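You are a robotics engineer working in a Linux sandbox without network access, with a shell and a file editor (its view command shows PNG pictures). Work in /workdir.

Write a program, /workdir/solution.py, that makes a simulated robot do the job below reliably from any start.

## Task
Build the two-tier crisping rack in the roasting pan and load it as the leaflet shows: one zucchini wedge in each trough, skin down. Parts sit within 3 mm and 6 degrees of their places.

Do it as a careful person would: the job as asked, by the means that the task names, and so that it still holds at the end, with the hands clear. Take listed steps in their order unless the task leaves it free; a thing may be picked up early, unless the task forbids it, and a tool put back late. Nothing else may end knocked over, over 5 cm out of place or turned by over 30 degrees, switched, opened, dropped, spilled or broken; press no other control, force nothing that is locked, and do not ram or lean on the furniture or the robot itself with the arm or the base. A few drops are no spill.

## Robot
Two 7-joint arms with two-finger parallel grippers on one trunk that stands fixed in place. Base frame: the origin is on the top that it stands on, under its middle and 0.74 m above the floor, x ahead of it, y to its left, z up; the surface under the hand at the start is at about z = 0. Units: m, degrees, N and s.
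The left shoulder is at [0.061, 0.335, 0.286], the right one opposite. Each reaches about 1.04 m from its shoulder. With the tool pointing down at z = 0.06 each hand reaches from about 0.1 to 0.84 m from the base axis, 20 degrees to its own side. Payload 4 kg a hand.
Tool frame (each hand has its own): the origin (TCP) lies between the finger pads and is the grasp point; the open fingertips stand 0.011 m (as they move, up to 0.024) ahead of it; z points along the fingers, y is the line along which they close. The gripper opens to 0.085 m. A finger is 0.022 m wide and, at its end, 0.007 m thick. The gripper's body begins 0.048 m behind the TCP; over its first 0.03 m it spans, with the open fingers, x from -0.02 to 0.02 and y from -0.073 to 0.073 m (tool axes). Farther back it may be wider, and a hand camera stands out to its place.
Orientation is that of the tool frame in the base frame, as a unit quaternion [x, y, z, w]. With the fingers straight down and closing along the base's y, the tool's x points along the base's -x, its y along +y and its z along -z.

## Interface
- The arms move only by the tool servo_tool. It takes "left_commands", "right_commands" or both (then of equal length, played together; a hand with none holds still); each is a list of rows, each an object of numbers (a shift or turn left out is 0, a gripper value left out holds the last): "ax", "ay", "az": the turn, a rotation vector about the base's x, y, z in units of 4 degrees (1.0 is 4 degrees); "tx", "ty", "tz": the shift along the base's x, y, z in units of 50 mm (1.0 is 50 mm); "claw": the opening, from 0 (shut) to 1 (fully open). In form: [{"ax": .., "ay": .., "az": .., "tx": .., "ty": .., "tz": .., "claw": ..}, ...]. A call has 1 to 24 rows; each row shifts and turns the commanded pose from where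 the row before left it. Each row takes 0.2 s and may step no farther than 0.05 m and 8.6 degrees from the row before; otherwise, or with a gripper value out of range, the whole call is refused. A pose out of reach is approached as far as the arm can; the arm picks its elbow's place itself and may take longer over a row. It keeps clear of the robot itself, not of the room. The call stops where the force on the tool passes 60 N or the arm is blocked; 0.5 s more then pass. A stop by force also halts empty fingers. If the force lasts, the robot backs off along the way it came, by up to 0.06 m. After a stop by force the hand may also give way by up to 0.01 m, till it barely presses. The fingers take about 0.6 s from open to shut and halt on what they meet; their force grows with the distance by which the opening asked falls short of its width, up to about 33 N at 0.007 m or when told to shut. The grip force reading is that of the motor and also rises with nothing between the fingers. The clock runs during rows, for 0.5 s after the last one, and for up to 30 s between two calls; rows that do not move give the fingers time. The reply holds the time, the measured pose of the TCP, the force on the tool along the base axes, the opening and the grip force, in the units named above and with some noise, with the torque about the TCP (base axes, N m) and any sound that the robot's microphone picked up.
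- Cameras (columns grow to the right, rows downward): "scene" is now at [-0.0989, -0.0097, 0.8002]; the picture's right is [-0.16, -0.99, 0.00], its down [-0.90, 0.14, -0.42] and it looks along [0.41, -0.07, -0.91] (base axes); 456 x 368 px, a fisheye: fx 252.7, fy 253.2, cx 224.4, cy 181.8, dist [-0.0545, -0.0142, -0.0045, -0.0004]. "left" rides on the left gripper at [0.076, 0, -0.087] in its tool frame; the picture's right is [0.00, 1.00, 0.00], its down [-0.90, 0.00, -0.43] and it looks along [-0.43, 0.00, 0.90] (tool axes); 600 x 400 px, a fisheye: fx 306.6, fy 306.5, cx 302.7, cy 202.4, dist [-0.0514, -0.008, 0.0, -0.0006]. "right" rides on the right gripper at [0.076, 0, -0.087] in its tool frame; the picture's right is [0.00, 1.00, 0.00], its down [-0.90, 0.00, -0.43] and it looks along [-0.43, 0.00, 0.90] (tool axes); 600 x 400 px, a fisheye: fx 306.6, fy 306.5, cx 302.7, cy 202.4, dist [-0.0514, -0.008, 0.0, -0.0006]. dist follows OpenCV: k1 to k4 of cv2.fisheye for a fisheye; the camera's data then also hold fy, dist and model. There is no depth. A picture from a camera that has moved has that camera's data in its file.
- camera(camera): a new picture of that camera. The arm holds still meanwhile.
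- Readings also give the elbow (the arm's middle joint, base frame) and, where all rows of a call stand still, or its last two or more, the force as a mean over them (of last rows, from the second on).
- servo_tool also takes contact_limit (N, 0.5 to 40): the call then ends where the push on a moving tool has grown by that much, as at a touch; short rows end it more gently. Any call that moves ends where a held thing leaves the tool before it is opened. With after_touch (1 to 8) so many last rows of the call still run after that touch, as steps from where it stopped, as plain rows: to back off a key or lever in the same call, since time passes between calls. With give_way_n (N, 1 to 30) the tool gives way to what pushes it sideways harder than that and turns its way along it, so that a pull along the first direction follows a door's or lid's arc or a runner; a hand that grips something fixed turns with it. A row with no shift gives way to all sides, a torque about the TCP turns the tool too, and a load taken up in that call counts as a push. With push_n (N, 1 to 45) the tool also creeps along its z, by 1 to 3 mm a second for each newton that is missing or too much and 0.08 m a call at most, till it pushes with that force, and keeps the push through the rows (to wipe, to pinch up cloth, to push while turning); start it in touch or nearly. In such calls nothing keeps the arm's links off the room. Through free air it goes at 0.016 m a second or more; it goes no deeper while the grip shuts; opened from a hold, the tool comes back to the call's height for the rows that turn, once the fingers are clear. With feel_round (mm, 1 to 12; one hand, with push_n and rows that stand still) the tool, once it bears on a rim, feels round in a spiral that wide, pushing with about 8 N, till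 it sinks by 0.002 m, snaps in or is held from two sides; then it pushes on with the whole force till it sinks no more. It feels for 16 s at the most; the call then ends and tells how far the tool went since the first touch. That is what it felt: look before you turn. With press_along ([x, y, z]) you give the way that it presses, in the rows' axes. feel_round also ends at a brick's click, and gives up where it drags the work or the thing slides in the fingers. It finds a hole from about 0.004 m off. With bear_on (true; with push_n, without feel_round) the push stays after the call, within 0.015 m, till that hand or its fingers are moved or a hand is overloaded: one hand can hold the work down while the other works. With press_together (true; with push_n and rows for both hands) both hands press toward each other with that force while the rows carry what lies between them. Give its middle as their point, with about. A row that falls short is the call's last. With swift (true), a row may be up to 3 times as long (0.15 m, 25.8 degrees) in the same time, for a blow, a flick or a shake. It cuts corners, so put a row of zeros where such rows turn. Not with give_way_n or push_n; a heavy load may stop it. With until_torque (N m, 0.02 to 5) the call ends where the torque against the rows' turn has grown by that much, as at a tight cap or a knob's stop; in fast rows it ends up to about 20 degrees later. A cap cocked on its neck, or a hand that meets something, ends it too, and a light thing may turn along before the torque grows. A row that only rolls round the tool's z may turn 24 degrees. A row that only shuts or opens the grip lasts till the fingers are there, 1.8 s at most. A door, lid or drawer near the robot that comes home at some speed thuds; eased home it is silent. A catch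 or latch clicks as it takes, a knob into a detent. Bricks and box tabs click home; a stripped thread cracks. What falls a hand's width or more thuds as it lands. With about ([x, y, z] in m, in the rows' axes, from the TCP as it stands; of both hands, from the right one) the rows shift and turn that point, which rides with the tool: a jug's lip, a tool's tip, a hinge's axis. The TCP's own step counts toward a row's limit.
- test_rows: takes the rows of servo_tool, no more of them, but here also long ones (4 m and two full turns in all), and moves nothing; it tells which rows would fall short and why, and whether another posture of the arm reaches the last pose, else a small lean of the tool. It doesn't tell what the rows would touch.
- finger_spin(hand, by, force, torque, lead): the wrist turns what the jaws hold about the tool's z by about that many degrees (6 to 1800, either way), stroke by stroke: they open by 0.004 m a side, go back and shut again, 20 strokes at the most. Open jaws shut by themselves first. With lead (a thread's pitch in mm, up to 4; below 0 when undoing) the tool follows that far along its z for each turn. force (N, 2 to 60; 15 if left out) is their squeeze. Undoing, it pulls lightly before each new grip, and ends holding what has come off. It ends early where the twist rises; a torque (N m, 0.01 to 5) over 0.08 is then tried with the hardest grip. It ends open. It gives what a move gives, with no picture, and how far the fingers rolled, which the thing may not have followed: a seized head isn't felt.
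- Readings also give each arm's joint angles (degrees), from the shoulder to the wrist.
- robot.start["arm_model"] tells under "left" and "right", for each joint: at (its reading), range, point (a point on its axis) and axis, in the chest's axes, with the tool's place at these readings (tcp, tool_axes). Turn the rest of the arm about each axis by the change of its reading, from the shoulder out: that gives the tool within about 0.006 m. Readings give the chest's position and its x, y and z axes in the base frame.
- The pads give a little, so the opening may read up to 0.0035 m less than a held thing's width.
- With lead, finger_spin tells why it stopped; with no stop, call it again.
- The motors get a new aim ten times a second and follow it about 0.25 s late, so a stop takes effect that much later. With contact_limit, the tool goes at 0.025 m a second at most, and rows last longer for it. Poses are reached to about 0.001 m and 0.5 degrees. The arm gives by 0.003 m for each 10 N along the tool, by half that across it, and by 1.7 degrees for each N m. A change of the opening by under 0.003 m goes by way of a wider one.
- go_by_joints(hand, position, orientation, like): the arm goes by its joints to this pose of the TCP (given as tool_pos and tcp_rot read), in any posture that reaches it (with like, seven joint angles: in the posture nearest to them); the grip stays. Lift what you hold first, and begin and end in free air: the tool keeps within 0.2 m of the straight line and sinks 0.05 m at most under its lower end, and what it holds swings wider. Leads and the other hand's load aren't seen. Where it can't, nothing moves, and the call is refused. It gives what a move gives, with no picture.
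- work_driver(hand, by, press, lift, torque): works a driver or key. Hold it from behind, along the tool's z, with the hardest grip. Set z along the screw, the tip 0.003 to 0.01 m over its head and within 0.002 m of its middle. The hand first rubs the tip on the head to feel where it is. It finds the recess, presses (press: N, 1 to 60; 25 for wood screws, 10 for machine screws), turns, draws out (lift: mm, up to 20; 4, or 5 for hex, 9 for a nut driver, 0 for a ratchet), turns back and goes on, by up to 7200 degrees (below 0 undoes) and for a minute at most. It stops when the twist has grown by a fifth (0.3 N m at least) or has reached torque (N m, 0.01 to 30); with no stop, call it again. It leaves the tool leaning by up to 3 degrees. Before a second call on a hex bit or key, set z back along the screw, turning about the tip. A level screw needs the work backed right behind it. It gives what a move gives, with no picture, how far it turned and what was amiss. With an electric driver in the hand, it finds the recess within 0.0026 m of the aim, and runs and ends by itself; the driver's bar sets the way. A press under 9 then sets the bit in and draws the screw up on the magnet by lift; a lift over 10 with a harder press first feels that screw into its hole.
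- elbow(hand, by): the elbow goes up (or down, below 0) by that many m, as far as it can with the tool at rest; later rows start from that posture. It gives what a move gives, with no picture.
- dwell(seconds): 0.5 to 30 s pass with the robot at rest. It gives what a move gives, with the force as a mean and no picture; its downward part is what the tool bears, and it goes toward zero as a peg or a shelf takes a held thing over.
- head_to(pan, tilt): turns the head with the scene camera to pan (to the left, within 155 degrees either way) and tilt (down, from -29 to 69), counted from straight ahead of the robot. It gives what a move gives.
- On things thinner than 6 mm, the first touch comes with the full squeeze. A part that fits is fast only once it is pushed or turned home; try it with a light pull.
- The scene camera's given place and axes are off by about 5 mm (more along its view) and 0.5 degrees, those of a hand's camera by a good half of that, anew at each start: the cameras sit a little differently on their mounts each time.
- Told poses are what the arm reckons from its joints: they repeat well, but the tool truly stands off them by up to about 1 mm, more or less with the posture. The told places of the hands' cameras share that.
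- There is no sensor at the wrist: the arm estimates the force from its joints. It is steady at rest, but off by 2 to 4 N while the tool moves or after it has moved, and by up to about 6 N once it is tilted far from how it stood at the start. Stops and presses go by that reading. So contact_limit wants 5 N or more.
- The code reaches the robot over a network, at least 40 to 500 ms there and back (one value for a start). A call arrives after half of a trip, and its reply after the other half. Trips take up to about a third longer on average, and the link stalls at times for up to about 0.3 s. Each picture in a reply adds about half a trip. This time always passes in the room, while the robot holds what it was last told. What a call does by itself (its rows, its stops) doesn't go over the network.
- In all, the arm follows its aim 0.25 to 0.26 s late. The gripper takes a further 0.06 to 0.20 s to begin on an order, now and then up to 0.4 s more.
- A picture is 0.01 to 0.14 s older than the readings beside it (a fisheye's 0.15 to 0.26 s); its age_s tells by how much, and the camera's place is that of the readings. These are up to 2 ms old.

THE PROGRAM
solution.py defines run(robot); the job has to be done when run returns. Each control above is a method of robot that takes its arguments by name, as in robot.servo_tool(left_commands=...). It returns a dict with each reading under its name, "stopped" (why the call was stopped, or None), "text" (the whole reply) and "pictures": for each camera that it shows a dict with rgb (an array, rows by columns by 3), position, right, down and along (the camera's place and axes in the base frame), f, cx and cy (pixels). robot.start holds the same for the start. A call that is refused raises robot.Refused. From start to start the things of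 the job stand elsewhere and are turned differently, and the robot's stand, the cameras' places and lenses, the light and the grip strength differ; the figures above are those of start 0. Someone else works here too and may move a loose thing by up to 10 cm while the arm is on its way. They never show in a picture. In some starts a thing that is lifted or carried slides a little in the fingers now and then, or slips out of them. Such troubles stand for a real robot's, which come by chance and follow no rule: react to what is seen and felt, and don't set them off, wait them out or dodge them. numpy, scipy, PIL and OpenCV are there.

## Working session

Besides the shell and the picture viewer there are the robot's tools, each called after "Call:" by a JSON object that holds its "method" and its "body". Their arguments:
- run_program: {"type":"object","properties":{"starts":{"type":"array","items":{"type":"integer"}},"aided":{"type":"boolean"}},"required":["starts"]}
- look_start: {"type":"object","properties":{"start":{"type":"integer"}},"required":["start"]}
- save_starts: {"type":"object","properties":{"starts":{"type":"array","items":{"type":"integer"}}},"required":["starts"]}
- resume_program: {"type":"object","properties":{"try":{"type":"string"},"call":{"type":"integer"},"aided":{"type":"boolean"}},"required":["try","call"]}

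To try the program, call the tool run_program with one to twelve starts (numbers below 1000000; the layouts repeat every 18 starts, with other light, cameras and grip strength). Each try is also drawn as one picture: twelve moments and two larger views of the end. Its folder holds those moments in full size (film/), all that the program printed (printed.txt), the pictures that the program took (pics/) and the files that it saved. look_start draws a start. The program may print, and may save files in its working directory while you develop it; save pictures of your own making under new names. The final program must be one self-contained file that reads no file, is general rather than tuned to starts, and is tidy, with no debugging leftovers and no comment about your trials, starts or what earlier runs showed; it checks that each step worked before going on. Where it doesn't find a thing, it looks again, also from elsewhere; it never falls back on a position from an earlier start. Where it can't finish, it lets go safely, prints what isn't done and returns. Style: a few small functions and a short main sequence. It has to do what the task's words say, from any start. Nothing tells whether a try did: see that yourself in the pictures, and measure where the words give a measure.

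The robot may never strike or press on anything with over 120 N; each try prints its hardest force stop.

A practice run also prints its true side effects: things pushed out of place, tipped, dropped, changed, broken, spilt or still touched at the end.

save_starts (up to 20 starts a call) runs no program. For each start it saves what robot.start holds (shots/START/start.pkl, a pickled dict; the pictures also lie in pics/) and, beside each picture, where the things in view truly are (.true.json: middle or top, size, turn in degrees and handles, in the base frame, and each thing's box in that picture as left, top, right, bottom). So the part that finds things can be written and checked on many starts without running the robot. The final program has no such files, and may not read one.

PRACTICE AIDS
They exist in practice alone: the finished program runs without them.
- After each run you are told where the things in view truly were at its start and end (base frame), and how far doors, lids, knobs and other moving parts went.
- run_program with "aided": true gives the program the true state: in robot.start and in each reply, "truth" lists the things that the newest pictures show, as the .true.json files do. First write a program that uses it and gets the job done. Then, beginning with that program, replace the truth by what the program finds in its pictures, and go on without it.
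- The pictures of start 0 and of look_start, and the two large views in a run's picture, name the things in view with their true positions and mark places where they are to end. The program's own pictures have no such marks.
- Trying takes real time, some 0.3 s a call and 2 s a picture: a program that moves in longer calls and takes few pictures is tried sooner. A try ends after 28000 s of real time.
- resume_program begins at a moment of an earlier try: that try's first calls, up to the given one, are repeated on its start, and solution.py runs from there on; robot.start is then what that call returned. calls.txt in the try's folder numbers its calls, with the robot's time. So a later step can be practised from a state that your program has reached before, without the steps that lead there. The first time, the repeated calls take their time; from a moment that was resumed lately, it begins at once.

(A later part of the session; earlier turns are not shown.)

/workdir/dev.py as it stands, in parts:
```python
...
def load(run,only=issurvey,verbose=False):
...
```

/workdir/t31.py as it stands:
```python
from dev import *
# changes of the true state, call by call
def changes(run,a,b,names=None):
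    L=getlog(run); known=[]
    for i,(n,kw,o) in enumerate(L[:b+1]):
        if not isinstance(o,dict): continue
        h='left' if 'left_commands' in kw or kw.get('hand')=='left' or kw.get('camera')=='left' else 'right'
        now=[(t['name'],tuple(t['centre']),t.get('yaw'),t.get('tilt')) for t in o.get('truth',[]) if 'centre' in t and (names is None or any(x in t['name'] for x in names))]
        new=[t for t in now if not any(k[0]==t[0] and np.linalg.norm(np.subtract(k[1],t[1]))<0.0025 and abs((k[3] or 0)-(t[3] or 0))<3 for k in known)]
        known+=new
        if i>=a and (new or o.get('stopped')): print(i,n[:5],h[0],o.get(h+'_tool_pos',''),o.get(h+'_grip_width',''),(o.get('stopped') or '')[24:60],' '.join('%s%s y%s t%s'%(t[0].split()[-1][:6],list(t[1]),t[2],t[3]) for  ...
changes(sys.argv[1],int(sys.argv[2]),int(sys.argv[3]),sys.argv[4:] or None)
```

View /workdir/runs/059_start116/film.png

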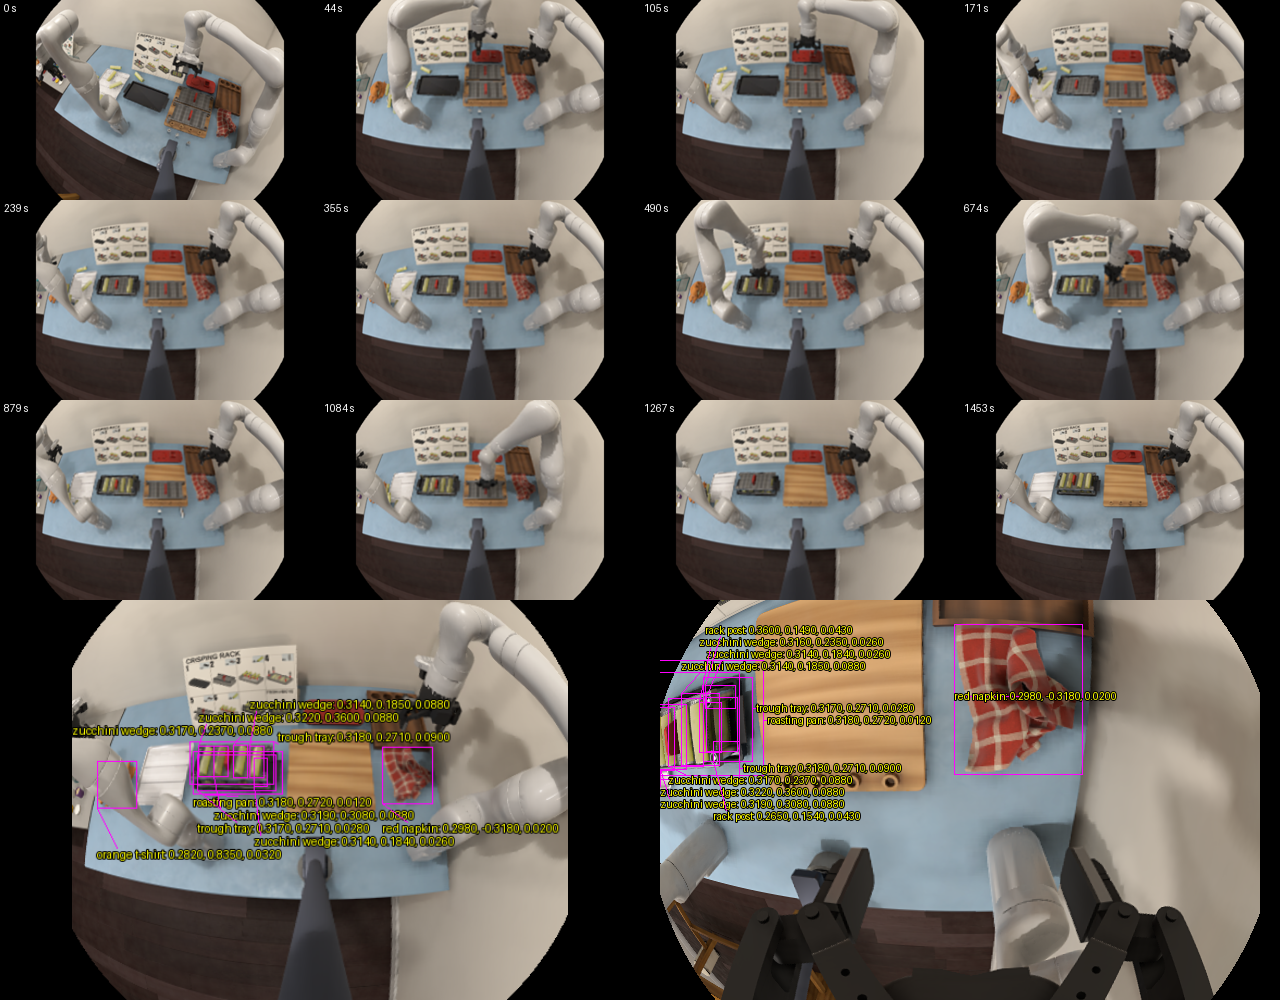

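```bash
cd /workdir && cat > sv.py <<'E'
import sys,re,glob
def surveys(run):
    L=[l.split() for l in open(f'runs/{run}/calls.txt')]
    s=''.join({'go_by_joints':'g','dwell':'d','camera':'c','servo_tool':'s','head_to':'h'}[l[3]] for l in L)
    return L,s,[(m.start()+1,m.end()) for m in re.finditer(r'(gdc){3,}[gs]*(gdc){3,}',s)]
if __name__=='__main__':
  for run in sys.argv[1:]:
    L,s,S=surveys(run)
    for a,b in S: print(run,a,b,'t',L[a-1][1],'pic',s[:a].count('c'),s[max(0,a-45):a])
E
python3 sv.py 059_start116 059_start120 059_start121; ls runs/059_start116/pics | sed -n '7,20p'; ls runs/059_start116/pics | wc -l; python3 t31.py 058_start75 180 204 2>&1 | tail -30; grep -n "^19[0-9]\|^18[0-9]\|^20[0-5]" runs/058_start75/notes.txt | cut -c1-170
```

```text
059_start116 5 54 t 23.7 pic 1 hcgsg
059_start116 166 227 t 265.6 pic 36 sdcssdcssssssdcsdcssssssdcsgsdcssdcsssssssssg
059_start116 452 519 t 697.7 pic 93 ssssdcsdcssssssdcsggsdcssdcsssssssdcssssssssg
059_start116 548 597 t 844.1 pic 119 cgdcgdcgdcgdcgdcgsgsdcsdcsgsdcssdcssssssssssg
059_start116 748 809 t 1169.1 pic 160 ssssdcsdcssssssdcsgsgsdcsdcgsdcssdcsssssssssg
059_start120 5 60 t 13.0 pic 1 hcgsg
059_start120 574 629 t 883.0 pic 107 ssdcsgsdcssdcsssssssssssdcsgsdcssdcsssssssssg
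059_start120 684 751 t 1039.0 pic 134 dcssdcsssssssssdcssgsdcsdcggsdcssdcsssssssssg
059_start120 830 885 t 1242.9 pic 168 dcsgsdcssdcsssssssssssdcsgsdcssdcsssssssssssg
059_start121 5 54 t 11.2 pic 1 hcgsg
002_scene.json
002_scene.png
009_left.json
009_left.png
012_left.json
012_left.png
016_left.json
016_left.png
019_left.json
019_left.png
023_left.json
023_left.png
026_left.json
026_left.png
416
180 servo r [0.3111, 0.1134, 0.0417] 0.0328  wedge[0.311, 0.159, 0.026] y-90.0 t2 wedge[0.31, -0.015, 0.026] y-90.0 t0 wedge[0.311, 0.111, 0.026] y90.0 t6
198 servo r [0.3199, 0.3522, 0.1614] 0.0265 hand): the held thing left the tool; wedge[0.342, 0.361, 0.028] y79.0 t0
61:180   305   grip 0.033 -> 0.0328 0.2
62:184   309   fit tray  1 0.84 OK [0.1, -3.0, 0.2] [-0.1, -0.0, 0.1] err [0.1, -0.8, -0.8] tilt 0/0
63:184   309   fit wedge  1 0.67 OK [0.6, 3.3, -0.0] [-3.8, 0.0, 0.2] err [-0.5, 1.4, -1.1] tilt 4/6
64:184   309 SEATED wedge on the lower tray misfit 0.69 [0.4, 0.8, -1.0] [-4.1, -0.1, 0.4]
65:184   309 PICK wedge right cost 3.4 [0.351, 0.359, 0.011] yaw 169 lean 3 off 10 -> wedge on the lower tray [0.0, -0.036]
66:189   324   fit platter  1 0.91 OK [-3.2, -6.0, 0.0] [0.0, 0.0, 0.1] 
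67:189   324   fit wedge  1 0.98 OK [-2.9, -0.6, -0.3] [-2.3, 0.8, -0.3] err [-1.6, -0.9, -1.1] tilt 3/3
68:189   324   fit wedge  1 0.98 OK [-0.3, -1.0, 0.3] [0.0, 1.6, 0.1] err [-1.3, -1.1, -2.8] tilt 4/0
69:193   329   fit wedge  2 0.95 OK [0.8, 0.2, -0.1] [-2.0, 0.8, 0.2] err [-0.2, -0.6, -2.8] tilt 2/0
70:196   335   lower gap -1.5  xy [-0.2, 0.2] [-1.4, 0.1, 1.1]
71:197   338   grip 0.026 -> 0.0300 18.5
72:198   340 STOP servo_tool stopped in row 8 (right hand): the held thing left the tool; the commanded pose is now the measured one
73:198   340 TROUBLE the right hand did not get there: stopped in row 8 (right hand): the held thing left the tool; the commanded pose is now the measured one
74:200   343   grip 0.033 -> 0.0323 0.2
```

```bash
cd /workdir && cat > pc.py <<'E'
"pc.py run k1 k2 ... : tile the k-th camera pictures (1-based, in call order) of a run without log"
import sys,glob,cv2,numpy as np
run=sys.argv[1]; P=[p for p in sorted(glob.glob(f'runs/{run}/pics/*.png'),key=lambda p:int(p.split('/')[-1].split('_')[0])) if '/000_' not in p]
ims=[]
for k in sys.argv[2:]:
    im=cv2.resize(cv2.imread(P[int(k)-1]),(420,280),interpolation=cv2.INTER_AREA); cv2.putText(im,k+' '+P[int(k)-1].split('/')[-1],(3,15),0,0.5,(0,255,255),1); ims.append(im)
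while len(ims)%3: ims.append(0*ims[0])
cv2.imwrite('v/a.png',np.vstack([np.hstack(ims[i:i+3]) for i in range(0,len(ims),3)]))
E
python3 pc.py 059_start116 35 36 37 92 93 110 117 118 119 159 160 162
```

```text
(no output)
```

View /workdir/v/a.png

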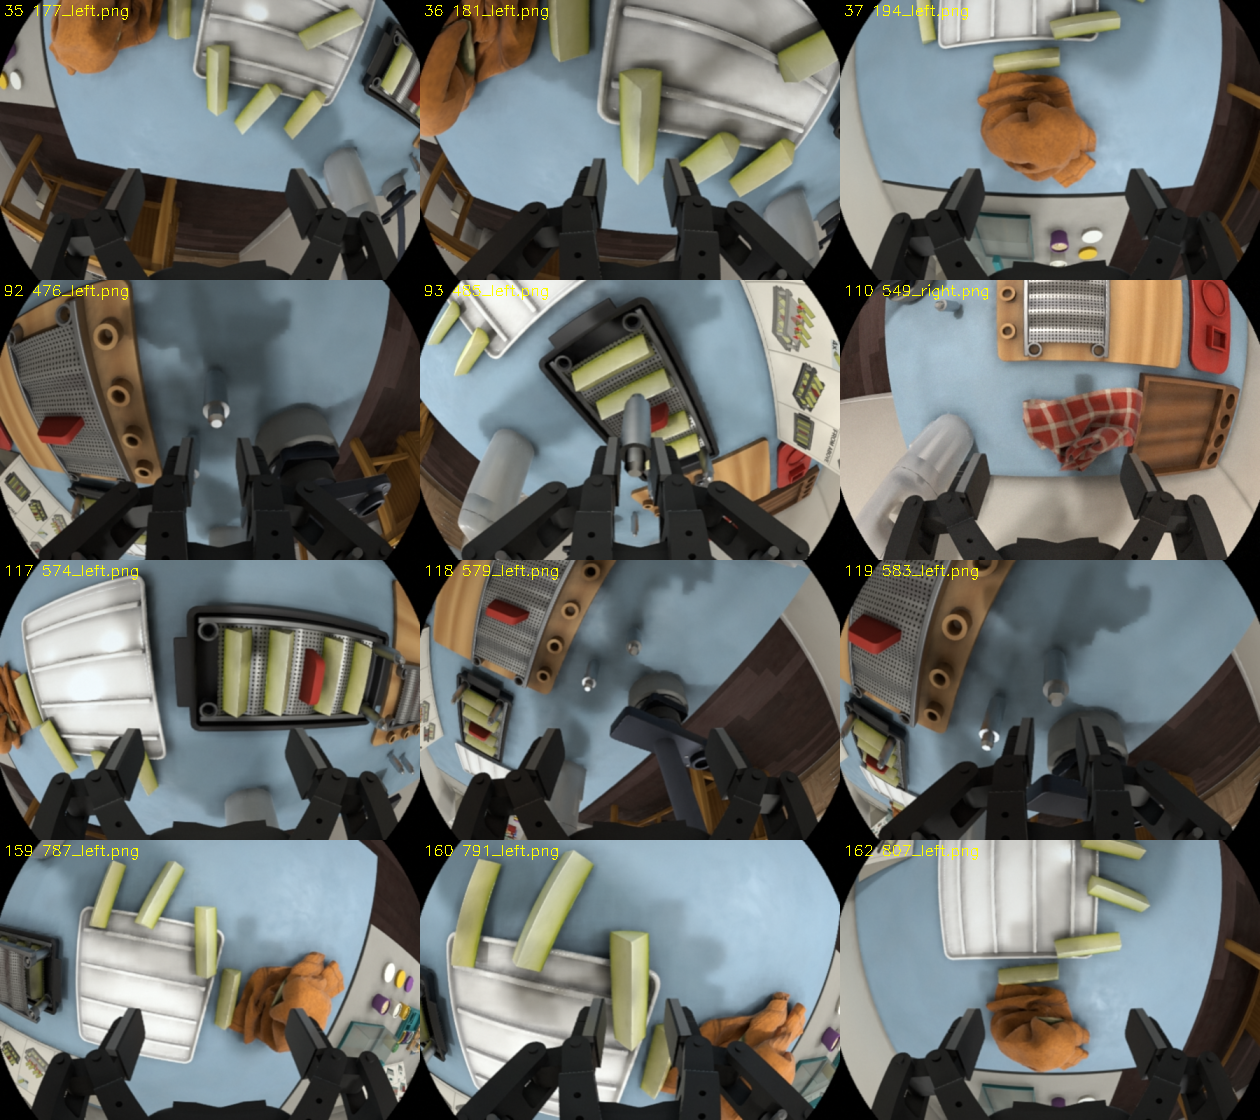

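Call:
{"method": "run_program", "body": {"starts": [115,117,119,124,125,123]}}

```text
start 115: the program ran to its end; ended at 1910 s after 960 calls; force stops 0; side effects: none; picture: runs/060_start115/film.png
truly, at the start (base frame, m): roasting pan middle [0.294, 0.073, 0.012], turned -87.0 degrees; trough tray middle [0.28, -0.25, 0.036], turned -90.0 degrees; zucchini wedge middle [0.372, 0.515, 0.015], turned 98.0 degrees; zucchini wedge middle [0.117, 0.22, 0.015], turned -155.0 degrees; zucchini wedge middle [0.387, 0.396, 0.02], turned -176.0 degrees; zucchini wedge middle [0.223, 0.299, 0.028], turned 131.0 degrees; trough tray middle [0.418, -0.25, 0.036], turned -90.0 degrees; zucchini wedge middle [0.16, 0.415, 0.015], turned 10.0 degrees; zucchini wedge middle [0.26, 0.542, 0.023], turned -167.0 degrees; zucchini wedge middle [0.467, 0.268, 0.015], turned 179.0 degrees; zucchini wedge middle [0.458, 0.141, 0.015], turned 172.0 degrees; rack post middle [0.186, -0.411, 0.037], turned 113.0 degrees; rack post middle [0.144, -0.347, 0.037], turned -144.0 degrees; rack post middle [0.183, -0.104, 0.037], turned 147.0 degrees; rack post middle [0.109, -0.053, 0.037], turned -173.0 degrees; leaflet middle [0.61, 0.075, 0.133], turned -90.0 degrees
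truly, at the end (base frame, m): roasting pan middle [0.294, 0.073, 0.012], turned -87.0 degrees; trough tray middle [0.293, 0.074, 0.09], turned -87.0 degrees; zucchini wedge middle [0.299, -0.014, 0.088], turned 92.0 degrees; zucchini wedge middle [0.295, 0.037, 0.026], turned -88.0 degrees; zucchini wedge middle [0.292, 0.109, 0.088], turned 92.0 degrees; zucchini wedge middle [0.298, -0.014, 0.026], turned 92.0 degrees; trough tray middle [0.293, 0.074, 0.028], turned -87.0 degrees; zucchini wedge middle [0.29, 0.161, 0.088], turned -87.0 degrees; zucchini wedge middle [0.296, 0.038, 0.088], turned 93.0 degrees; zucchini wedge middle [0.292, 0.109, 0.026], turned 92.0 degrees; zucchini wedge middle [0.29, 0.161, 0.026], turned 93.0 degrees; rack post middle [0.336, 0.195, 0.043], turned -94.0 degrees; rack post middle [0.251, -0.049, 0.043], turned 121.0 degrees; rack post middle [0.347, -0.045, 0.043], turned 159.0 degrees; red napkin middle [0.298, -0.518, 0.02], its own corners [[0.263, -0.462, 0.001], [0.216, -0.531, 0.003], [0.271, -0.599, 0.016], [0.41, -0.434, 0.024]], 24% lying open; orange t-shirt middle [0.283, 0.629, 0.024], its own corners (two of the hem, then the upper outer ends) [[0.362, 0.641, 0.001], [0.29, 0.633, 0.001], [0.232, 0.735, 0.001], [0.338, 0.558, 0.001]], the middle of its top edge [0.196, 0.657, 0.006], 20% lying open
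Setback: the left hand did not get there: it fell short.
Setback: the right hand did not get there: it fell short.
Setback: the right hand did not get there: stopped in row 17 (right hand): the held thing left the tool; the commanded pose is now the measured one.
The rack is built and loaded.

start 117: the program ran to its end; ended at 1166 s after 697 calls; force stops 0; side effects: none; picture: runs/060_start117/film.png
truly, at the start (base frame, m): roasting pan middle [0.336, -0.032, 0.012], turned -87.0 degrees; trough tray middle [0.28, -0.35, 0.036], turned -90.0 degrees; zucchini wedge middle [0.259, 0.32, 0.028], turned -131.0 degrees; zucchini wedge middle [0.143, 0.238, 0.015], turned 169.0 degrees; zucchini wedge middle [0.318, 0.199, 0.028], turned 43.0 degrees; zucchini wedge middle [0.114, 0.062, 0.015], turned -1.0 degrees; trough tray middle [0.418, -0.35, 0.036], turned -90.0 degrees; zucchini wedge middle [0.269, 0.436, 0.017], turned 17.0 degrees; zucchini wedge middle [0.492, 0.318, 0.022], turned -67.0 degrees; zucchini wedge middle [0.472, 0.208, 0.015], turned 6.0 degrees; zucchini wedge middle [0.408, 0.432, 0.015], turned -134.0 degrees; rack post middle [0.485, -0.133, 0.037], turned -10.0 degrees; rack post middle [0.477, -0.171, 0.037], turned 9.0 degrees; rack post middle [0.141, -0.185, 0.037], turned 64.0 degrees; rack post middle [0.208, -0.17, 0.037], turned 151.0 degrees; leaflet middle [0.613, -0.018, 0.133], turned -91.0 degrees
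truly, at the end (base frame, m): roasting pan middle [0.336, -0.032, 0.012], turned -87.0 degrees; trough tray middle [0.336, -0.033, 0.09], turned 93.0 degrees; zucchini wedge middle [0.333, 0.054, 0.088], turned 93.0 degrees; zucchini wedge middle [0.339, -0.068, 0.026], turned -87.0 degrees; trough tray middle [0.336, -0.032, 0.028], turned -86.0 degrees; zucchini wedge middle [0.335, 0.004, 0.088], turned 94.0 degrees; zucchini wedge middle [0.342, -0.119, 0.026], turned -86.0 degrees; zucchini wedge middle [0.339, -0.07, 0.088], turned -87.0 degrees; zucchini wedge middle [0.341, -0.12, 0.088], turned -87.0 degrees; rack post middle [0.377, 0.09, 0.043], turned 55.0 degrees; rack post middle [0.281, 0.085, 0.043], turned 72.0 degrees; rack post middle [0.392, -0.149, 0.043], turned 8.0 degrees; rack post middle [0.296, -0.155, 0.043], turned 64.0 degrees; red napkin middle [0.298, -0.618, 0.02], its own corners [[0.263, -0.562, 0.001], [0.216, -0.631, 0.003], [0.271, -0.699, 0.016], [0.41, -0.534, 0.024]], 24% lying open; carrier cover middle [0.375, 0.83, 0.053], turned -90.0 degrees; orange t-shirt middle [0.283, 0.527, 0.024], its own corners (two of the hem, then the upper outer ends) [[0.366, 0.543, 0.002], [0.292, 0.535, 0.001], [0.229, 0.636, 0.001], [0.338, 0.458, 0.001]], the middle of its top edge [0.19, 0.553, 0.006], 21% lying open
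The rack is built and loaded.

start 119: the program ran to its end; ended at 1512 s after 969 calls; force stops 0; side effects: none; picture: runs/060_start119/film.png
truly, at the start (base frame, m): roasting pan middle [0.321, 0.224, 0.012], turned -83.0 degrees; trough tray middle [0.28, -0.1, 0.036], turned -90.0 degrees; zucchini wedge middle [0.154, 0.561, 0.015], turned -179.0 degrees; zucchini wedge middle [0.25, 0.687, 0.023], turned -40.0 degrees; zucchini wedge middle [0.131, 0.441, 0.015], turned -179.0 degrees; zucchini wedge middle [0.482, 0.565, 0.015], turned -179.0 degrees; trough tray middle [0.418, -0.1, 0.036], turned -90.0 degrees; zucchini wedge middle [0.384, 0.605, 0.028], turned -89.0 degrees; zucchini wedge middle [0.383, 0.549, 0.028], turned -94.0 degrees; zucchini wedge middle [0.378, 0.5, 0.028], turned -87.0 degrees; zucchini wedge middle [0.229, 0.507, 0.028], turned -158.0 degrees; rack post middle [0.096, -0.209, 0.037], turned -124.0 degrees; rack post middle [0.099, 0.181, 0.037], turned 39.0 degrees; rack post middle [0.122, -0.075, 0.037], turned 104.0 degrees; rack post middle [0.139, 0.074, 0.037], turned 155.0 degrees; rack board middle [0.33, -0.1, 0.013], turned -90.0 degrees
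truly, at the end (base frame, m): roasting pan middle [0.321, 0.224, 0.012], turned -83.0 degrees; trough tray middle [0.321, 0.225, 0.09], turned 97.0 degrees; zucchini wedge middle [0.333, 0.137, 0.088], turned -83.0 degrees; zucchini wedge middle [0.316, 0.259, 0.088], turned 97.0 degrees; zucchini wedge middle [0.325, 0.188, 0.088], turned 97.0 degrees; trough tray middle [0.321, 0.224, 0.028], turned -83.0 degrees; zucchini wedge middle [0.331, 0.136, 0.026], turned -83.0 degrees; zucchini wedge middle [0.325, 0.189, 0.026], turned -83.0 degrees; zucchini wedge middle [0.31, 0.311, 0.088], turned 97.0 degrees; rack post middle [0.258, 0.337, 0.043], turned 131.0 degrees; rack post middle [0.384, 0.111, 0.043], turned 135.0 degrees; rack post middle [0.354, 0.349, 0.043], turned -99.0 degrees; rack post middle [0.289, 0.099, 0.043], turned 162.0 degrees; orange t-shirt middle [0.287, 0.78, 0.022], its own corners (two of the hem, then the upper outer ends) [[0.396, 0.799, 0.002], [0.331, 0.821, 0.002], [0.264, 0.905, 0.001], [0.277, 0.671, 0.001]], the middle of its top edge [0.186, 0.804, 0.004], 27% lying open; red napkin middle [0.297, -0.368, 0.02], its own corners [[0.263, -0.312, 0.001], [0.216, -0.381, 0.003], [0.271, -0.449, 0.016], [0.409, -0.284, 0.024]], 24% lying open; draining platter middle [0.323, 0.525, 0.008], turned -90.0 degrees
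Setback: the left hand did not get there: stopped in row 9 (left hand): the held thing left the tool; the commanded pose is now the measured one.
Setback: the post is not in its place.
Setback: the wedge on the lower tray is not in its place.
Setback: the wedge on the lower tray is not in its place.
Setback: the left hand did not get there: stopped in row 8 (left hand): the held thing left the tool; the commanded pose is now the measured one.
The rack is built and loaded.

start 124: the program ran to its end; ended at 937 s after 627 calls; force stops 0; side effects: none; picture: runs/060_start124/film.png
truly, at the start (base frame, m): roasting pan middle [0.28, 0.12, 0.012], turned -91.0 degrees; trough tray middle [0.28, -0.2, 0.036], turned -90.0 degrees; zucchini wedge middle [0.461, 0.228, 0.015], turned -33.0 degrees; zucchini wedge middle [0.289, 0.386, 0.028], turned -173.0 degrees; zucchini wedge middle [0.172, 0.317, 0.025], turned -87.0 degrees; zucchini wedge middle [0.389, 0.593, 0.015], turned 151.0 degrees; trough tray middle [0.418, -0.2, 0.036], turned -90.0 degrees; zucchini wedge middle [0.434, 0.484, 0.029], turned -88.0 degrees; zucchini wedge middle [0.502, 0.405, 0.015], turned -40.0 degrees; zucchini wedge middle [0.378, 0.418, 0.028], turned 112.0 degrees; zucchini wedge middle [0.106, 0.214, 0.015], turned 35.0 degrees; rack post middle [0.108, -0.033, 0.037], turned 180.0 degrees; rack post middle [0.151, 0.119, 0.037], turned -63.0 degrees; rack post middle [0.117, -0.152, 0.037], turned 59.0 degrees; rack post middle [0.164, -0.18, 0.037], turned -50.0 degrees; draining platter middle [0.32, 0.425, 0.008], turned -90.0 degrees
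truly, at the end (base frame, m): roasting pan middle [0.28, 0.12, 0.012], turned -91.0 degrees; trough tray middle [0.28, 0.12, 0.09], turned -91.0 degrees; zucchini wedge middle [0.281, 0.156, 0.088], turned 89.0 degrees; zucchini wedge middle [0.281, 0.084, 0.088], turned -92.0 degrees; zucchini wedge middle [0.279, 0.033, 0.088], turned 89.0 degrees; trough tray middle [0.28, 0.12, 0.028], turned -91.0 degrees; zucchini wedge middle [0.283, 0.207, 0.088], turned -91.0 degrees; zucchini wedge middle [0.28, 0.084, 0.026], turned -91.0 degrees; zucchini wedge middle [0.28, 0.033, 0.026], turned 89.0 degrees; rack post middle [0.33, 0.24, 0.043], turned -92.0 degrees; rack post middle [0.234, 0.241, 0.043], turned -64.0 degrees; rack post middle [0.231, 0.001, 0.043], turned 29.0 degrees; rack post middle [0.327, 0.0, 0.043], turned -111.0 degrees; orange t-shirt middle [0.282, 0.686, 0.032], its own corners (two of the hem, then the upper outer ends) [[0.361, 0.69, 0.001], [0.289, 0.682, 0.001], [0.233, 0.784, 0.001], [0.336, 0.609, 0.001]], the middle of its top edge [0.198, 0.709, 0.005], 20% lying open; red napkin middle [0.298, -0.468, 0.02], its own corners [[0.263, -0.412, 0.001], [0.216, -0.481, 0.003], [0.271, -0.549, 0.016], [0.41, -0.384, 0.024]], 24% lying open; rack board middle [0.33, -0.2, 0.013], turned -90.0 degrees
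The rack is built and loaded.

start 125: the program ran to its end; ended at 1057 s after 651 calls; force stops 0; side effects: none; picture: runs/060_start125/film.png
truly, at the start (base frame, m): roasting pan middle [0.309, -0.133, 0.012], turned -91.0 degrees; trough tray middle [0.28, -0.45, 0.036], turned -90.0 degrees; zucchini wedge middle [0.178, 0.27, 0.026], turned 56.0 degrees; zucchini wedge middle [0.146, 0.17, 0.015], turned -140.0 degrees; zucchini wedge middle [0.103, -0.103, 0.015], turned -132.0 degrees; zucchini wedge middle [0.157, 0.079, 0.024], turned 100.0 degrees; trough tray middle [0.418, -0.45, 0.036], turned -90.0 degrees; zucchini wedge middle [0.34, 0.212, 0.028], turned -91.0 degrees; zucchini wedge middle [0.477, 0.199, 0.015], turned -9.0 degrees; zucchini wedge middle [0.442, -0.098, 0.015], turned -17.0 degrees; zucchini wedge middle [0.378, 0.096, 0.028], turned -93.0 degrees; rack post middle [0.476, -0.26, 0.037], turned -76.0 degrees; rack post middle [0.191, -0.516, 0.049], turned 30.0 degrees; rack post middle [0.149, -0.32, 0.037], turned -51.0 degrees; rack post middle [0.141, -0.589, 0.037], turned -67.0 degrees; leaflet middle [0.613, -0.119, 0.133], turned -91.0 degrees
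truly, at the end (base frame, m): roasting pan middle [0.309, -0.133, 0.012], turned -91.0 degrees; trough tray middle [0.309, -0.133, 0.09], turned -91.0 degrees; zucchini wedge middle [0.312, -0.097, 0.088], turned 89.0 degrees; zucchini wedge middle [0.308, -0.22, 0.088], turned -91.0 degrees; zucchini wedge middle [0.312, -0.045, 0.088], turned 90.0 degrees; trough tray middle [0.309, -0.133, 0.028], turned -91.0 degrees; zucchini wedge middle [0.309, -0.168, 0.088], turned 89.0 degrees; zucchini wedge middle [0.309, -0.169, 0.026], turned 89.0 degrees; zucchini wedge middle [0.307, -0.221, 0.026], turned -91.0 degrees; rack post middle [0.36, -0.014, 0.043], turned -46.0 degrees; rack post middle [0.355, -0.254, 0.043], turned 33.0 degrees; rack post middle [0.259, -0.253, 0.043], turned 10.0 degrees; rack post middle [0.264, -0.011, 0.043], turned 52.0 degrees; carrier cover middle [0.375, 0.73, 0.053], turned -90.0 degrees; orange t-shirt middle [0.282, 0.436, 0.032], its own corners (two of the hem, then the upper outer ends) [[0.361, 0.44, 0.001], [0.289, 0.432, 0.001], [0.233, 0.534, 0.001], [0.337, 0.359, 0.001]], the middle of its top edge [0.198, 0.459, 0.005], 20% lying open; red napkin middle [0.297, -0.718, 0.02], its own corners [[0.263, -0.662, 0.001], [0.216, -0.731, 0.003], [0.271, -0.799, 0.016], [0.409, -0.634, 0.024]], 24% lying open
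Setback: the wedge is not where it was.
The rack is built and loaded.

start 123: the program ran to its end; ended at 1725 s after 982 calls; force stops 0; side effects: none; picture: runs/060_start123/film.png
truly, at the start (base frame, m): roasting pan middle [0.306, -0.23, 0.012], turned -89.0 degrees; trough tray middle [0.28, -0.55, 0.036], turned -90.0 degrees; zucchini wedge middle [0.133, 0.007, 0.022], turned -95.0 degrees; zucchini wedge middle [0.324, 0.224, 0.015], turned -105.0 degrees; zucchini wedge middle [0.456, -0.136, 0.015], turned 174.0 degrees; zucchini wedge middle [0.252, 0.002, 0.028], turned -95.0 degrees; trough tray middle [0.418, -0.55, 0.036], turned -90.0 degrees; zucchini wedge middle [0.502, 0.048, 0.015], turned 46.0 degrees; zucchini wedge middle [0.383, 0.06, 0.021], turned -1.0 degrees; zucchini wedge middle [0.205, 0.166, 0.029], turned 92.0 degrees; zucchini wedge middle [0.179, 0.083, 0.029], turned 67.0 degrees; rack post middle [0.106, -0.124, 0.037], turned -150.0 degrees; rack post middle [0.103, -0.673, 0.037], turned 66.0 degrees; rack post middle [0.435, -0.375, 0.037], turned 39.0 degrees; rack post middle [0.164, -0.326, 0.037], turned 67.0 degrees; rack board middle [0.33, -0.55, 0.013], turned -90.0 degrees
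truly, at the end (base frame, m): roasting pan middle [0.306, -0.23, 0.012], turned -89.0 degrees; trough tray middle [0.306, -0.229, 0.09], turned -89.0 degrees; zucchini wedge middle [0.306, -0.193, 0.088], turned -89.0 degrees; zucchini wedge middle [0.306, -0.266, 0.088], turned -89.0 degrees; trough tray middle [0.306, -0.229, 0.028], turned -89.0 degrees; zucchini wedge middle [0.307, -0.316, 0.026], turned 91.0 degrees; zucchini wedge middle [0.307, -0.317, 0.088], turned -89.0 degrees; zucchini wedge middle [0.305, -0.142, 0.088], turned -89.0 degrees; rack post middle [0.256, -0.11, 0.043], turned -148.0 degrees; rack post middle [0.352, -0.109, 0.043], turned -113.0 degrees; rack post middle [0.356, -0.349, 0.043], turned 37.0 degrees; rack post middle [0.259, -0.35, 0.043], turned 99.0 degrees; orange t-shirt middle [0.282, 0.336, 0.032], its own corners (two of the hem, then the upper outer ends) [[0.361, 0.34, 0.001], [0.289, 0.332, 0.001], [0.233, 0.434, 0.001], [0.335, 0.259, 0.001]], the middle of its top edge [0.198, 0.359, 0.005], 21% lying open; carrier cover middle [0.375, 0.63, 0.053], turned -90.0 degrees; rack board middle [0.33, -0.55, 0.013], turned -90.0 degrees; horseradish pot middle [0.24, 0.61, 0.021], turned -90.0 degrees
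Setback: the wedge is not where it was.
Setback: the cloth is out of reach.
Setback: the fingers landed on something beside the wedge.
The rack is built and loaded.
```

```bash
cd /workdir && cat > chk.py <<'E'
import numpy as np,sys
def check(name,pan,items):
    px,py,yaw=pan; a=np.radians(yaw); u=np.array([np.cos(a),np.sin(a)]); v=np.array([-u[1],u[0]]); P=np.array([px,py])
    S={0.028:[(0,0)],0.09:[(0,0)],0.043:[(i*0.12,j*0.048) for i in(-1,1) for j in (-1,1)],0.026:[(k,0) for k in(-.087,-.036,.036,.087)]}; S[0.088]=S[0.026]
    out={}
    for it in items:
        x,y,z=it[:3]; d=min(np.linalg.norm(P+s*u+t*v-(x,y)) for s,t in S[z])*1000
        ang=abs((it[3]-yaw+90)%180-90) if len(it)>3 else 0
        out.setdefault(z,[]).append((round(d,1),ang))
    print(name,' | '.join('z%.3f n%d worst %.1f mm %d deg'%(z,len(o),max(d for d,_ in o),max(a for _,a in o)) for z,o in sorted(out.items())))
import re
def parse(name,text):
    f=lambda k:[(*map(float,m[:3]),float(m[3])) for m in re.findall(k+r' middle \[([-\d.]+), ([-\d.]+), ([-\d.]+)\], turned ([-\d.]+)',text)]
    p=f('roasting pan')[0]; check(name,(p[0],p[1],p[3]),f('trough tray')+f('zucchini wedge')+[x[:3] for x in f('rack post')])
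if __name__=='__main__':
  for l in open(sys.argv[1]):
    n,*r=l.split(); v=list(map(float,r)); items=[tuple(v[i:i+4]) for i in range(3,len(v),4)]
    check(n,v[:3],[i[:3] if i[2]==0.043 else i for i in items])
E
cat > ends.txt <<'E'
114 .31 -.125 -90 .31 -.124 .09 -90 .311 -.161 .088 -90 .31 -.037 .088 90 .31 -.088 .088 90 .311 -.089 .026 -90 .31 -.125 .028 -90 .311 -.038 .026 -90 .31 -.212 .088 90 .309 -.162 .026 -90 .31 -.214 .026 -90 .262 -.245 .043 0 .358 -.005 .043 0 .358 -.245 .043 0 .262 -.005 .043 0
116 .318 .272 -93 .318 .271 .09 -93 .317 .237 .088 87 .322 .36 .088 -92 .319 .308 .088 88 .322 .359 .026 87 .317 .271 .028 -92 .314 .185 .088 87 .314 .184 .026 -92 .316 .235 .026 87 .321 .307 .026 88 .265 .154 .043 0 .36 .149 .043 0 .275 .394 .043 0
120 .281 .073 -83 .281 .073 .09 -83 .271 .161 .088 -83 .278 .11 .088 97 .293 -.014 .026 97 .272 .16 .026 96 .281 .073 .028 -83 .287 .039 .088 97 .286 .038 .026 -83 .277 .109 .026 -83 .292 -.014 .088 -83 .343 -.04 .043 0 .218 .186 .043 0 .248 -.053 .043 0
121 .304 -.03 -88 .304 -.029 .09 92 .302 .007 .088 -87 .306 -.064 .088 -88 .304 -.029 .028 -88 .309 -.117 .088 92 .307 -.065 .026 92 .3 .058 .088 92 .309 -.117 .026 93 .357 -.147 .043 0 .261 -.151 .043 0 .346 .093 .043 0 .251 .089 .043 0
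115 .294 .073 -87 .293 .074 .09 -87 .299 -.014 .088 92 .295 .037 .026 -88 .292 .109 .088 92 .298 -.014 .026 92 .293 .074 .028 -87 .29 .161 .088 -87 .296 .038 .088 93 .292 .109 .026 92 .29 .161 .026 93 .336 .195 .043 0 .251 -.049 .043 0 .347 -.045 .043 0
117 .336 -.032 -87 .336 -.033 .09 93 .333 .054 .088 93 .339 -.068 .026 -87 .336 -.032 .028 -86 .335 .004 .088 94 .342 -.119 .026 -86 .339 -.07 .088 -87 .341 -.12 .088 -87 .377 .09 .043 0 .281 .085 .043 0 .392 -.149 .043 0 .296 -.155 .043 0
119 .321 .224 -83 .321 .225 .09 97 .333 .137 .088 -83 .316 .259 .088 97 .325 .188 .088 97 .321 .224 .028 -83 .331 .136 .026 -83 .325 .189 .026 -83 .31 .311 .088 97 .258 .337 .043 0 .384 .111 .043 0 .354 .349 .043 0 .289 .099 .043 0
124 .28 .12 -91 .28 .12 .09 -91 .281 .156 .088 89 .281 .084 .088 -92 .279 .033 .088 89 .28 .12 .028 -91 .283 .207 .088 -91 .28 .084 .026 -91 .28 .033 .026 89 .33 .24 .043 0 .234 .241 .043 0 .231 .001 .043 0 .327 0 .043 0
125 .309 -.133 -91 .309 -.133 .09 -91 .312 -.097 .088 89 .308 -.22 .088 -91 .312 -.045 .088 90 .309 -.133 .028 -91 .309 -.168 .088 89 .309 -.169 .026 89 .307 -.221 .026 -91 .36 -.014 .043 0 .355 -.254 .043 0 .259 -.253 .043 0 .264 -.011 .043 0
123 .306 -.23 -89 .306 -.229 .09 -89 .306 -.193 .088 -89 .306 -.266 .088 -89 .306 -.229 .028 -89 .307 -.316 .026 91 .307 -.317 .088 -89 .305 -.142 .088 -89 .256 -.11 .043 0 .352 -.109 .043 0 .356 -.349 .043 0 .259 -.35 .043 0
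E
python3 chk.py ends.txt; python3 sv.py 060_start115 060_start119 060_start123 060_start125
```

```text
114 z0.026 n4 worst 2.0 mm 0 deg | z0.028 n1 worst 0.0 mm 0 deg | z0.043 n4 worst 0.0 mm 0 deg | z0.088 n4 worst 1.0 mm 0 deg | z0.090 n1 worst 1.0 mm 0 deg
116 z0.026 n4 worst 1.5 mm 1 deg | z0.028 n1 worst 1.4 mm 1 deg | z0.043 n3 worst 1.4 mm 0 deg | z0.088 n4 worst 1.3 mm 1 deg | z0.090 n1 worst 1.0 mm 0 deg
120 z0.026 n4 worst 1.7 mm 1 deg | z0.028 n1 worst 0.0 mm 0 deg | z0.043 n3 worst 1.0 mm 0 deg | z0.088 n4 worst 2.4 mm 0 deg | z0.090 n1 worst 0.0 mm 0 deg
121 z0.026 n2 worst 2.0 mm 1 deg | z0.028 n1 worst 1.0 mm 0 deg | z0.043 n4 worst 2.3 mm 0 deg | z0.088 n4 worst 2.1 mm 1 deg | z0.090 n1 worst 1.0 mm 0 deg
115 z0.026 n4 worst 1.2 mm 1 deg | z0.028 n1 worst 1.4 mm 0 deg | z0.043 n3 worst 1.4 mm 0 deg | z0.088 n4 worst 1.2 mm 1 deg | z0.090 n1 worst 1.4 mm 0 deg
117 z0.026 n2 worst 1.5 mm 1 deg | z0.028 n1 worst 0.0 mm 1 deg | z0.043 n4 worst 1.8 mm 0 deg | z0.088 n4 worst 2.3 mm 1 deg | z0.090 n1 worst 1.0 mm 0 deg
119 z0.026 n2 worst 1.8 mm 0 deg | z0.028 n1 worst 0.0 mm 0 deg | z0.043 n4 worst 1.0 mm 0 deg | z0.088 n4 worst 1.5 mm 0 deg | z0.090 n1 worst 1.0 mm 0 deg
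124 z0.026 n2 worst 1.5 mm 0 deg | z0.028 n1 worst 0.0 mm 0 deg | z0.043 n4 worst 1.4 mm 0 deg | z0.088 n4 worst 1.6 mm 1 deg | z0.090 n1 worst 0.0 mm 0 deg
125 z0.026 n2 worst 1.1 mm 0 deg | z0.028 n1 worst 0.0 mm 0 deg | z0.043 n4 worst 1.5 mm 0 deg | z0.088 n4 worst 2.4 mm 1 deg | z0.090 n1 worst 0.0 mm 0 deg
123 z0.026 n1 worst 1.1 mm 0 deg | z0.028 n1 worst 1.0 mm 0 deg | z0.043 n4 worst 1.4 mm 0 deg | z0.088 n4 worst 1.2 mm 0 deg | z0.090 n1 worst 1.0 mm 0 deg
060_start115 5 60 t 13.3 pic 1 hcgsg
060_start115 424 488 t 777.4 pic 80 ssdcsgsdcssdcssssssdcsdcssssssdcssssgsssssdcg
060_start115 769 824 t 1555.6 pic 145 csdcssssssdcsggsdcssdcsssssgssssssssgsssssgsg
060_start119 5 60 t 25.1 pic 1 hcgsg
060_start119 352 413 t 565.4 pic 68 cssdcsssssssdcsdcssssssdcsgsdcssdcssssssssssg
060_start119 472 533 t 764.5 pic 97 gssssssgdcgsdcssdcsssssssssdcsdcssssssdcssssg
060_start119 547 602 t 880.6 pic 119 dcgdcgdcgdcgsgdcgdcgdcgdcgdcgdcgsgsdcsdcssssg
060_start119 616 677 t 984.3 pic 139 dcgdcgdcgdcgsgdcgdcgdcgdcgdcgdcgsgsdcsdcssssg
060_start119 738 799 t 1166.9 pic 168 sdcsssssssssssdcsgsgsdcsdcsgsdcssdcsssssssssg
060_start123 5 60 t 18.0 pic 1 hcgsg
060_start123 139 200 t 236.5 pic 33 dcsggsdcssdcssssssdcsdcssssssdcsgsdcssdcssssg
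060_start123 653 714 t 1175.9 pic 129 cssssssdcsggsdcssdcsssssssdcsdcssssssdcsssgsg
060_start123 770 825 t 1367.3 pic 158 dcssdcssssssssssdcsgsgsdcsdcgsdcssdcssssssgsg
060_start125 5 60 t 18.3 pic 1 hcgsg
060_start125 487 548 t 829.9 pic 94 sggsdcssdcsssssssdcsdcssssssdcsggsdcssdcssssg
```

```bash
cd /workdir && cat > li.py <<'E'
"tile, for each run, the last inspection picture of the lower tier (camera lowest of the inspection pictures)"
import sys,glob,json,cv2,re,numpy as np
from sv import surveys
ims=[]
for run in sys.argv[1:]:
    P=[p for p in sorted(glob.glob(f'runs/{run}/pics/*.png'),key=lambda p:int(p.split('/')[-1].split('_')[0])) if '/000_' not in p]
    L,s,S=surveys(run)
    ks=[s[:m.end()].count('c') for m in re.finditer('sgsdcsdc',s)]
    info=[(k,json.load(open(P[k-1][:-3]+'json'))) for k in ks]
    low=[k for k,j in info if abs(j['position'][2]-0.251)<0.006 and abs(json.load(open(P[k-2][:-3]+'json'))['position'][2]-0.251)<0.006]
    k=low[-1]
    for q in (k-1,k):
        im=cv2.imread(P[q-1])[20:340,60:540]; im=cv2.resize(im,(330,220),interpolation=cv2.INTER_AREA); cv2.putText(im,run[4:]+' '+str(q),(3,15),0,0.5,(0,255,255),1); ims.append(im)
while len(ims)%4: ims.append(0*ims[0])
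cv2.imwrite('v/a.png',np.vstack([np.hstack(ims[i:i+4]) for i in range(0,len(ims),4)]))
E
python3 li.py 059_start121 060_start117 060_start119 060_start124 060_start125 060_start123
```

```text
(no output)
```

View /workdir/v/a.png

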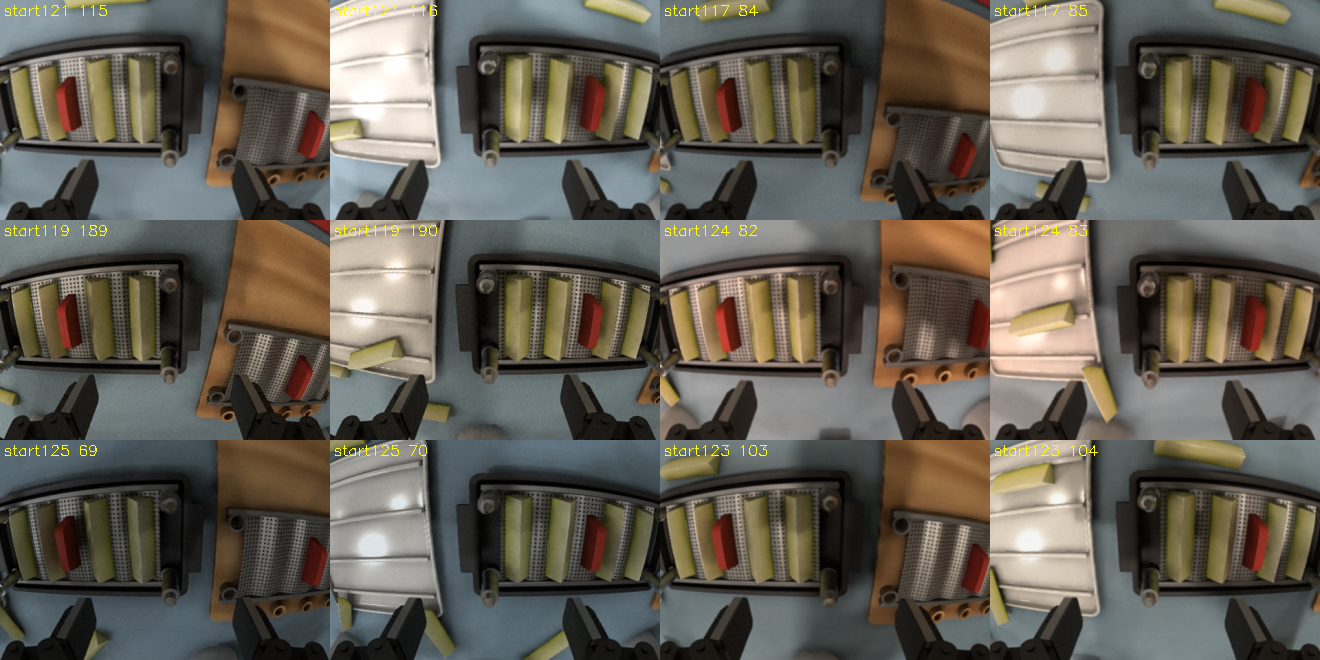

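```bash
cd /workdir && python3 pc.py 060_start119 67 68 94 95 96 97 118 119 138 139 158 159
```

```text
(no output)
```

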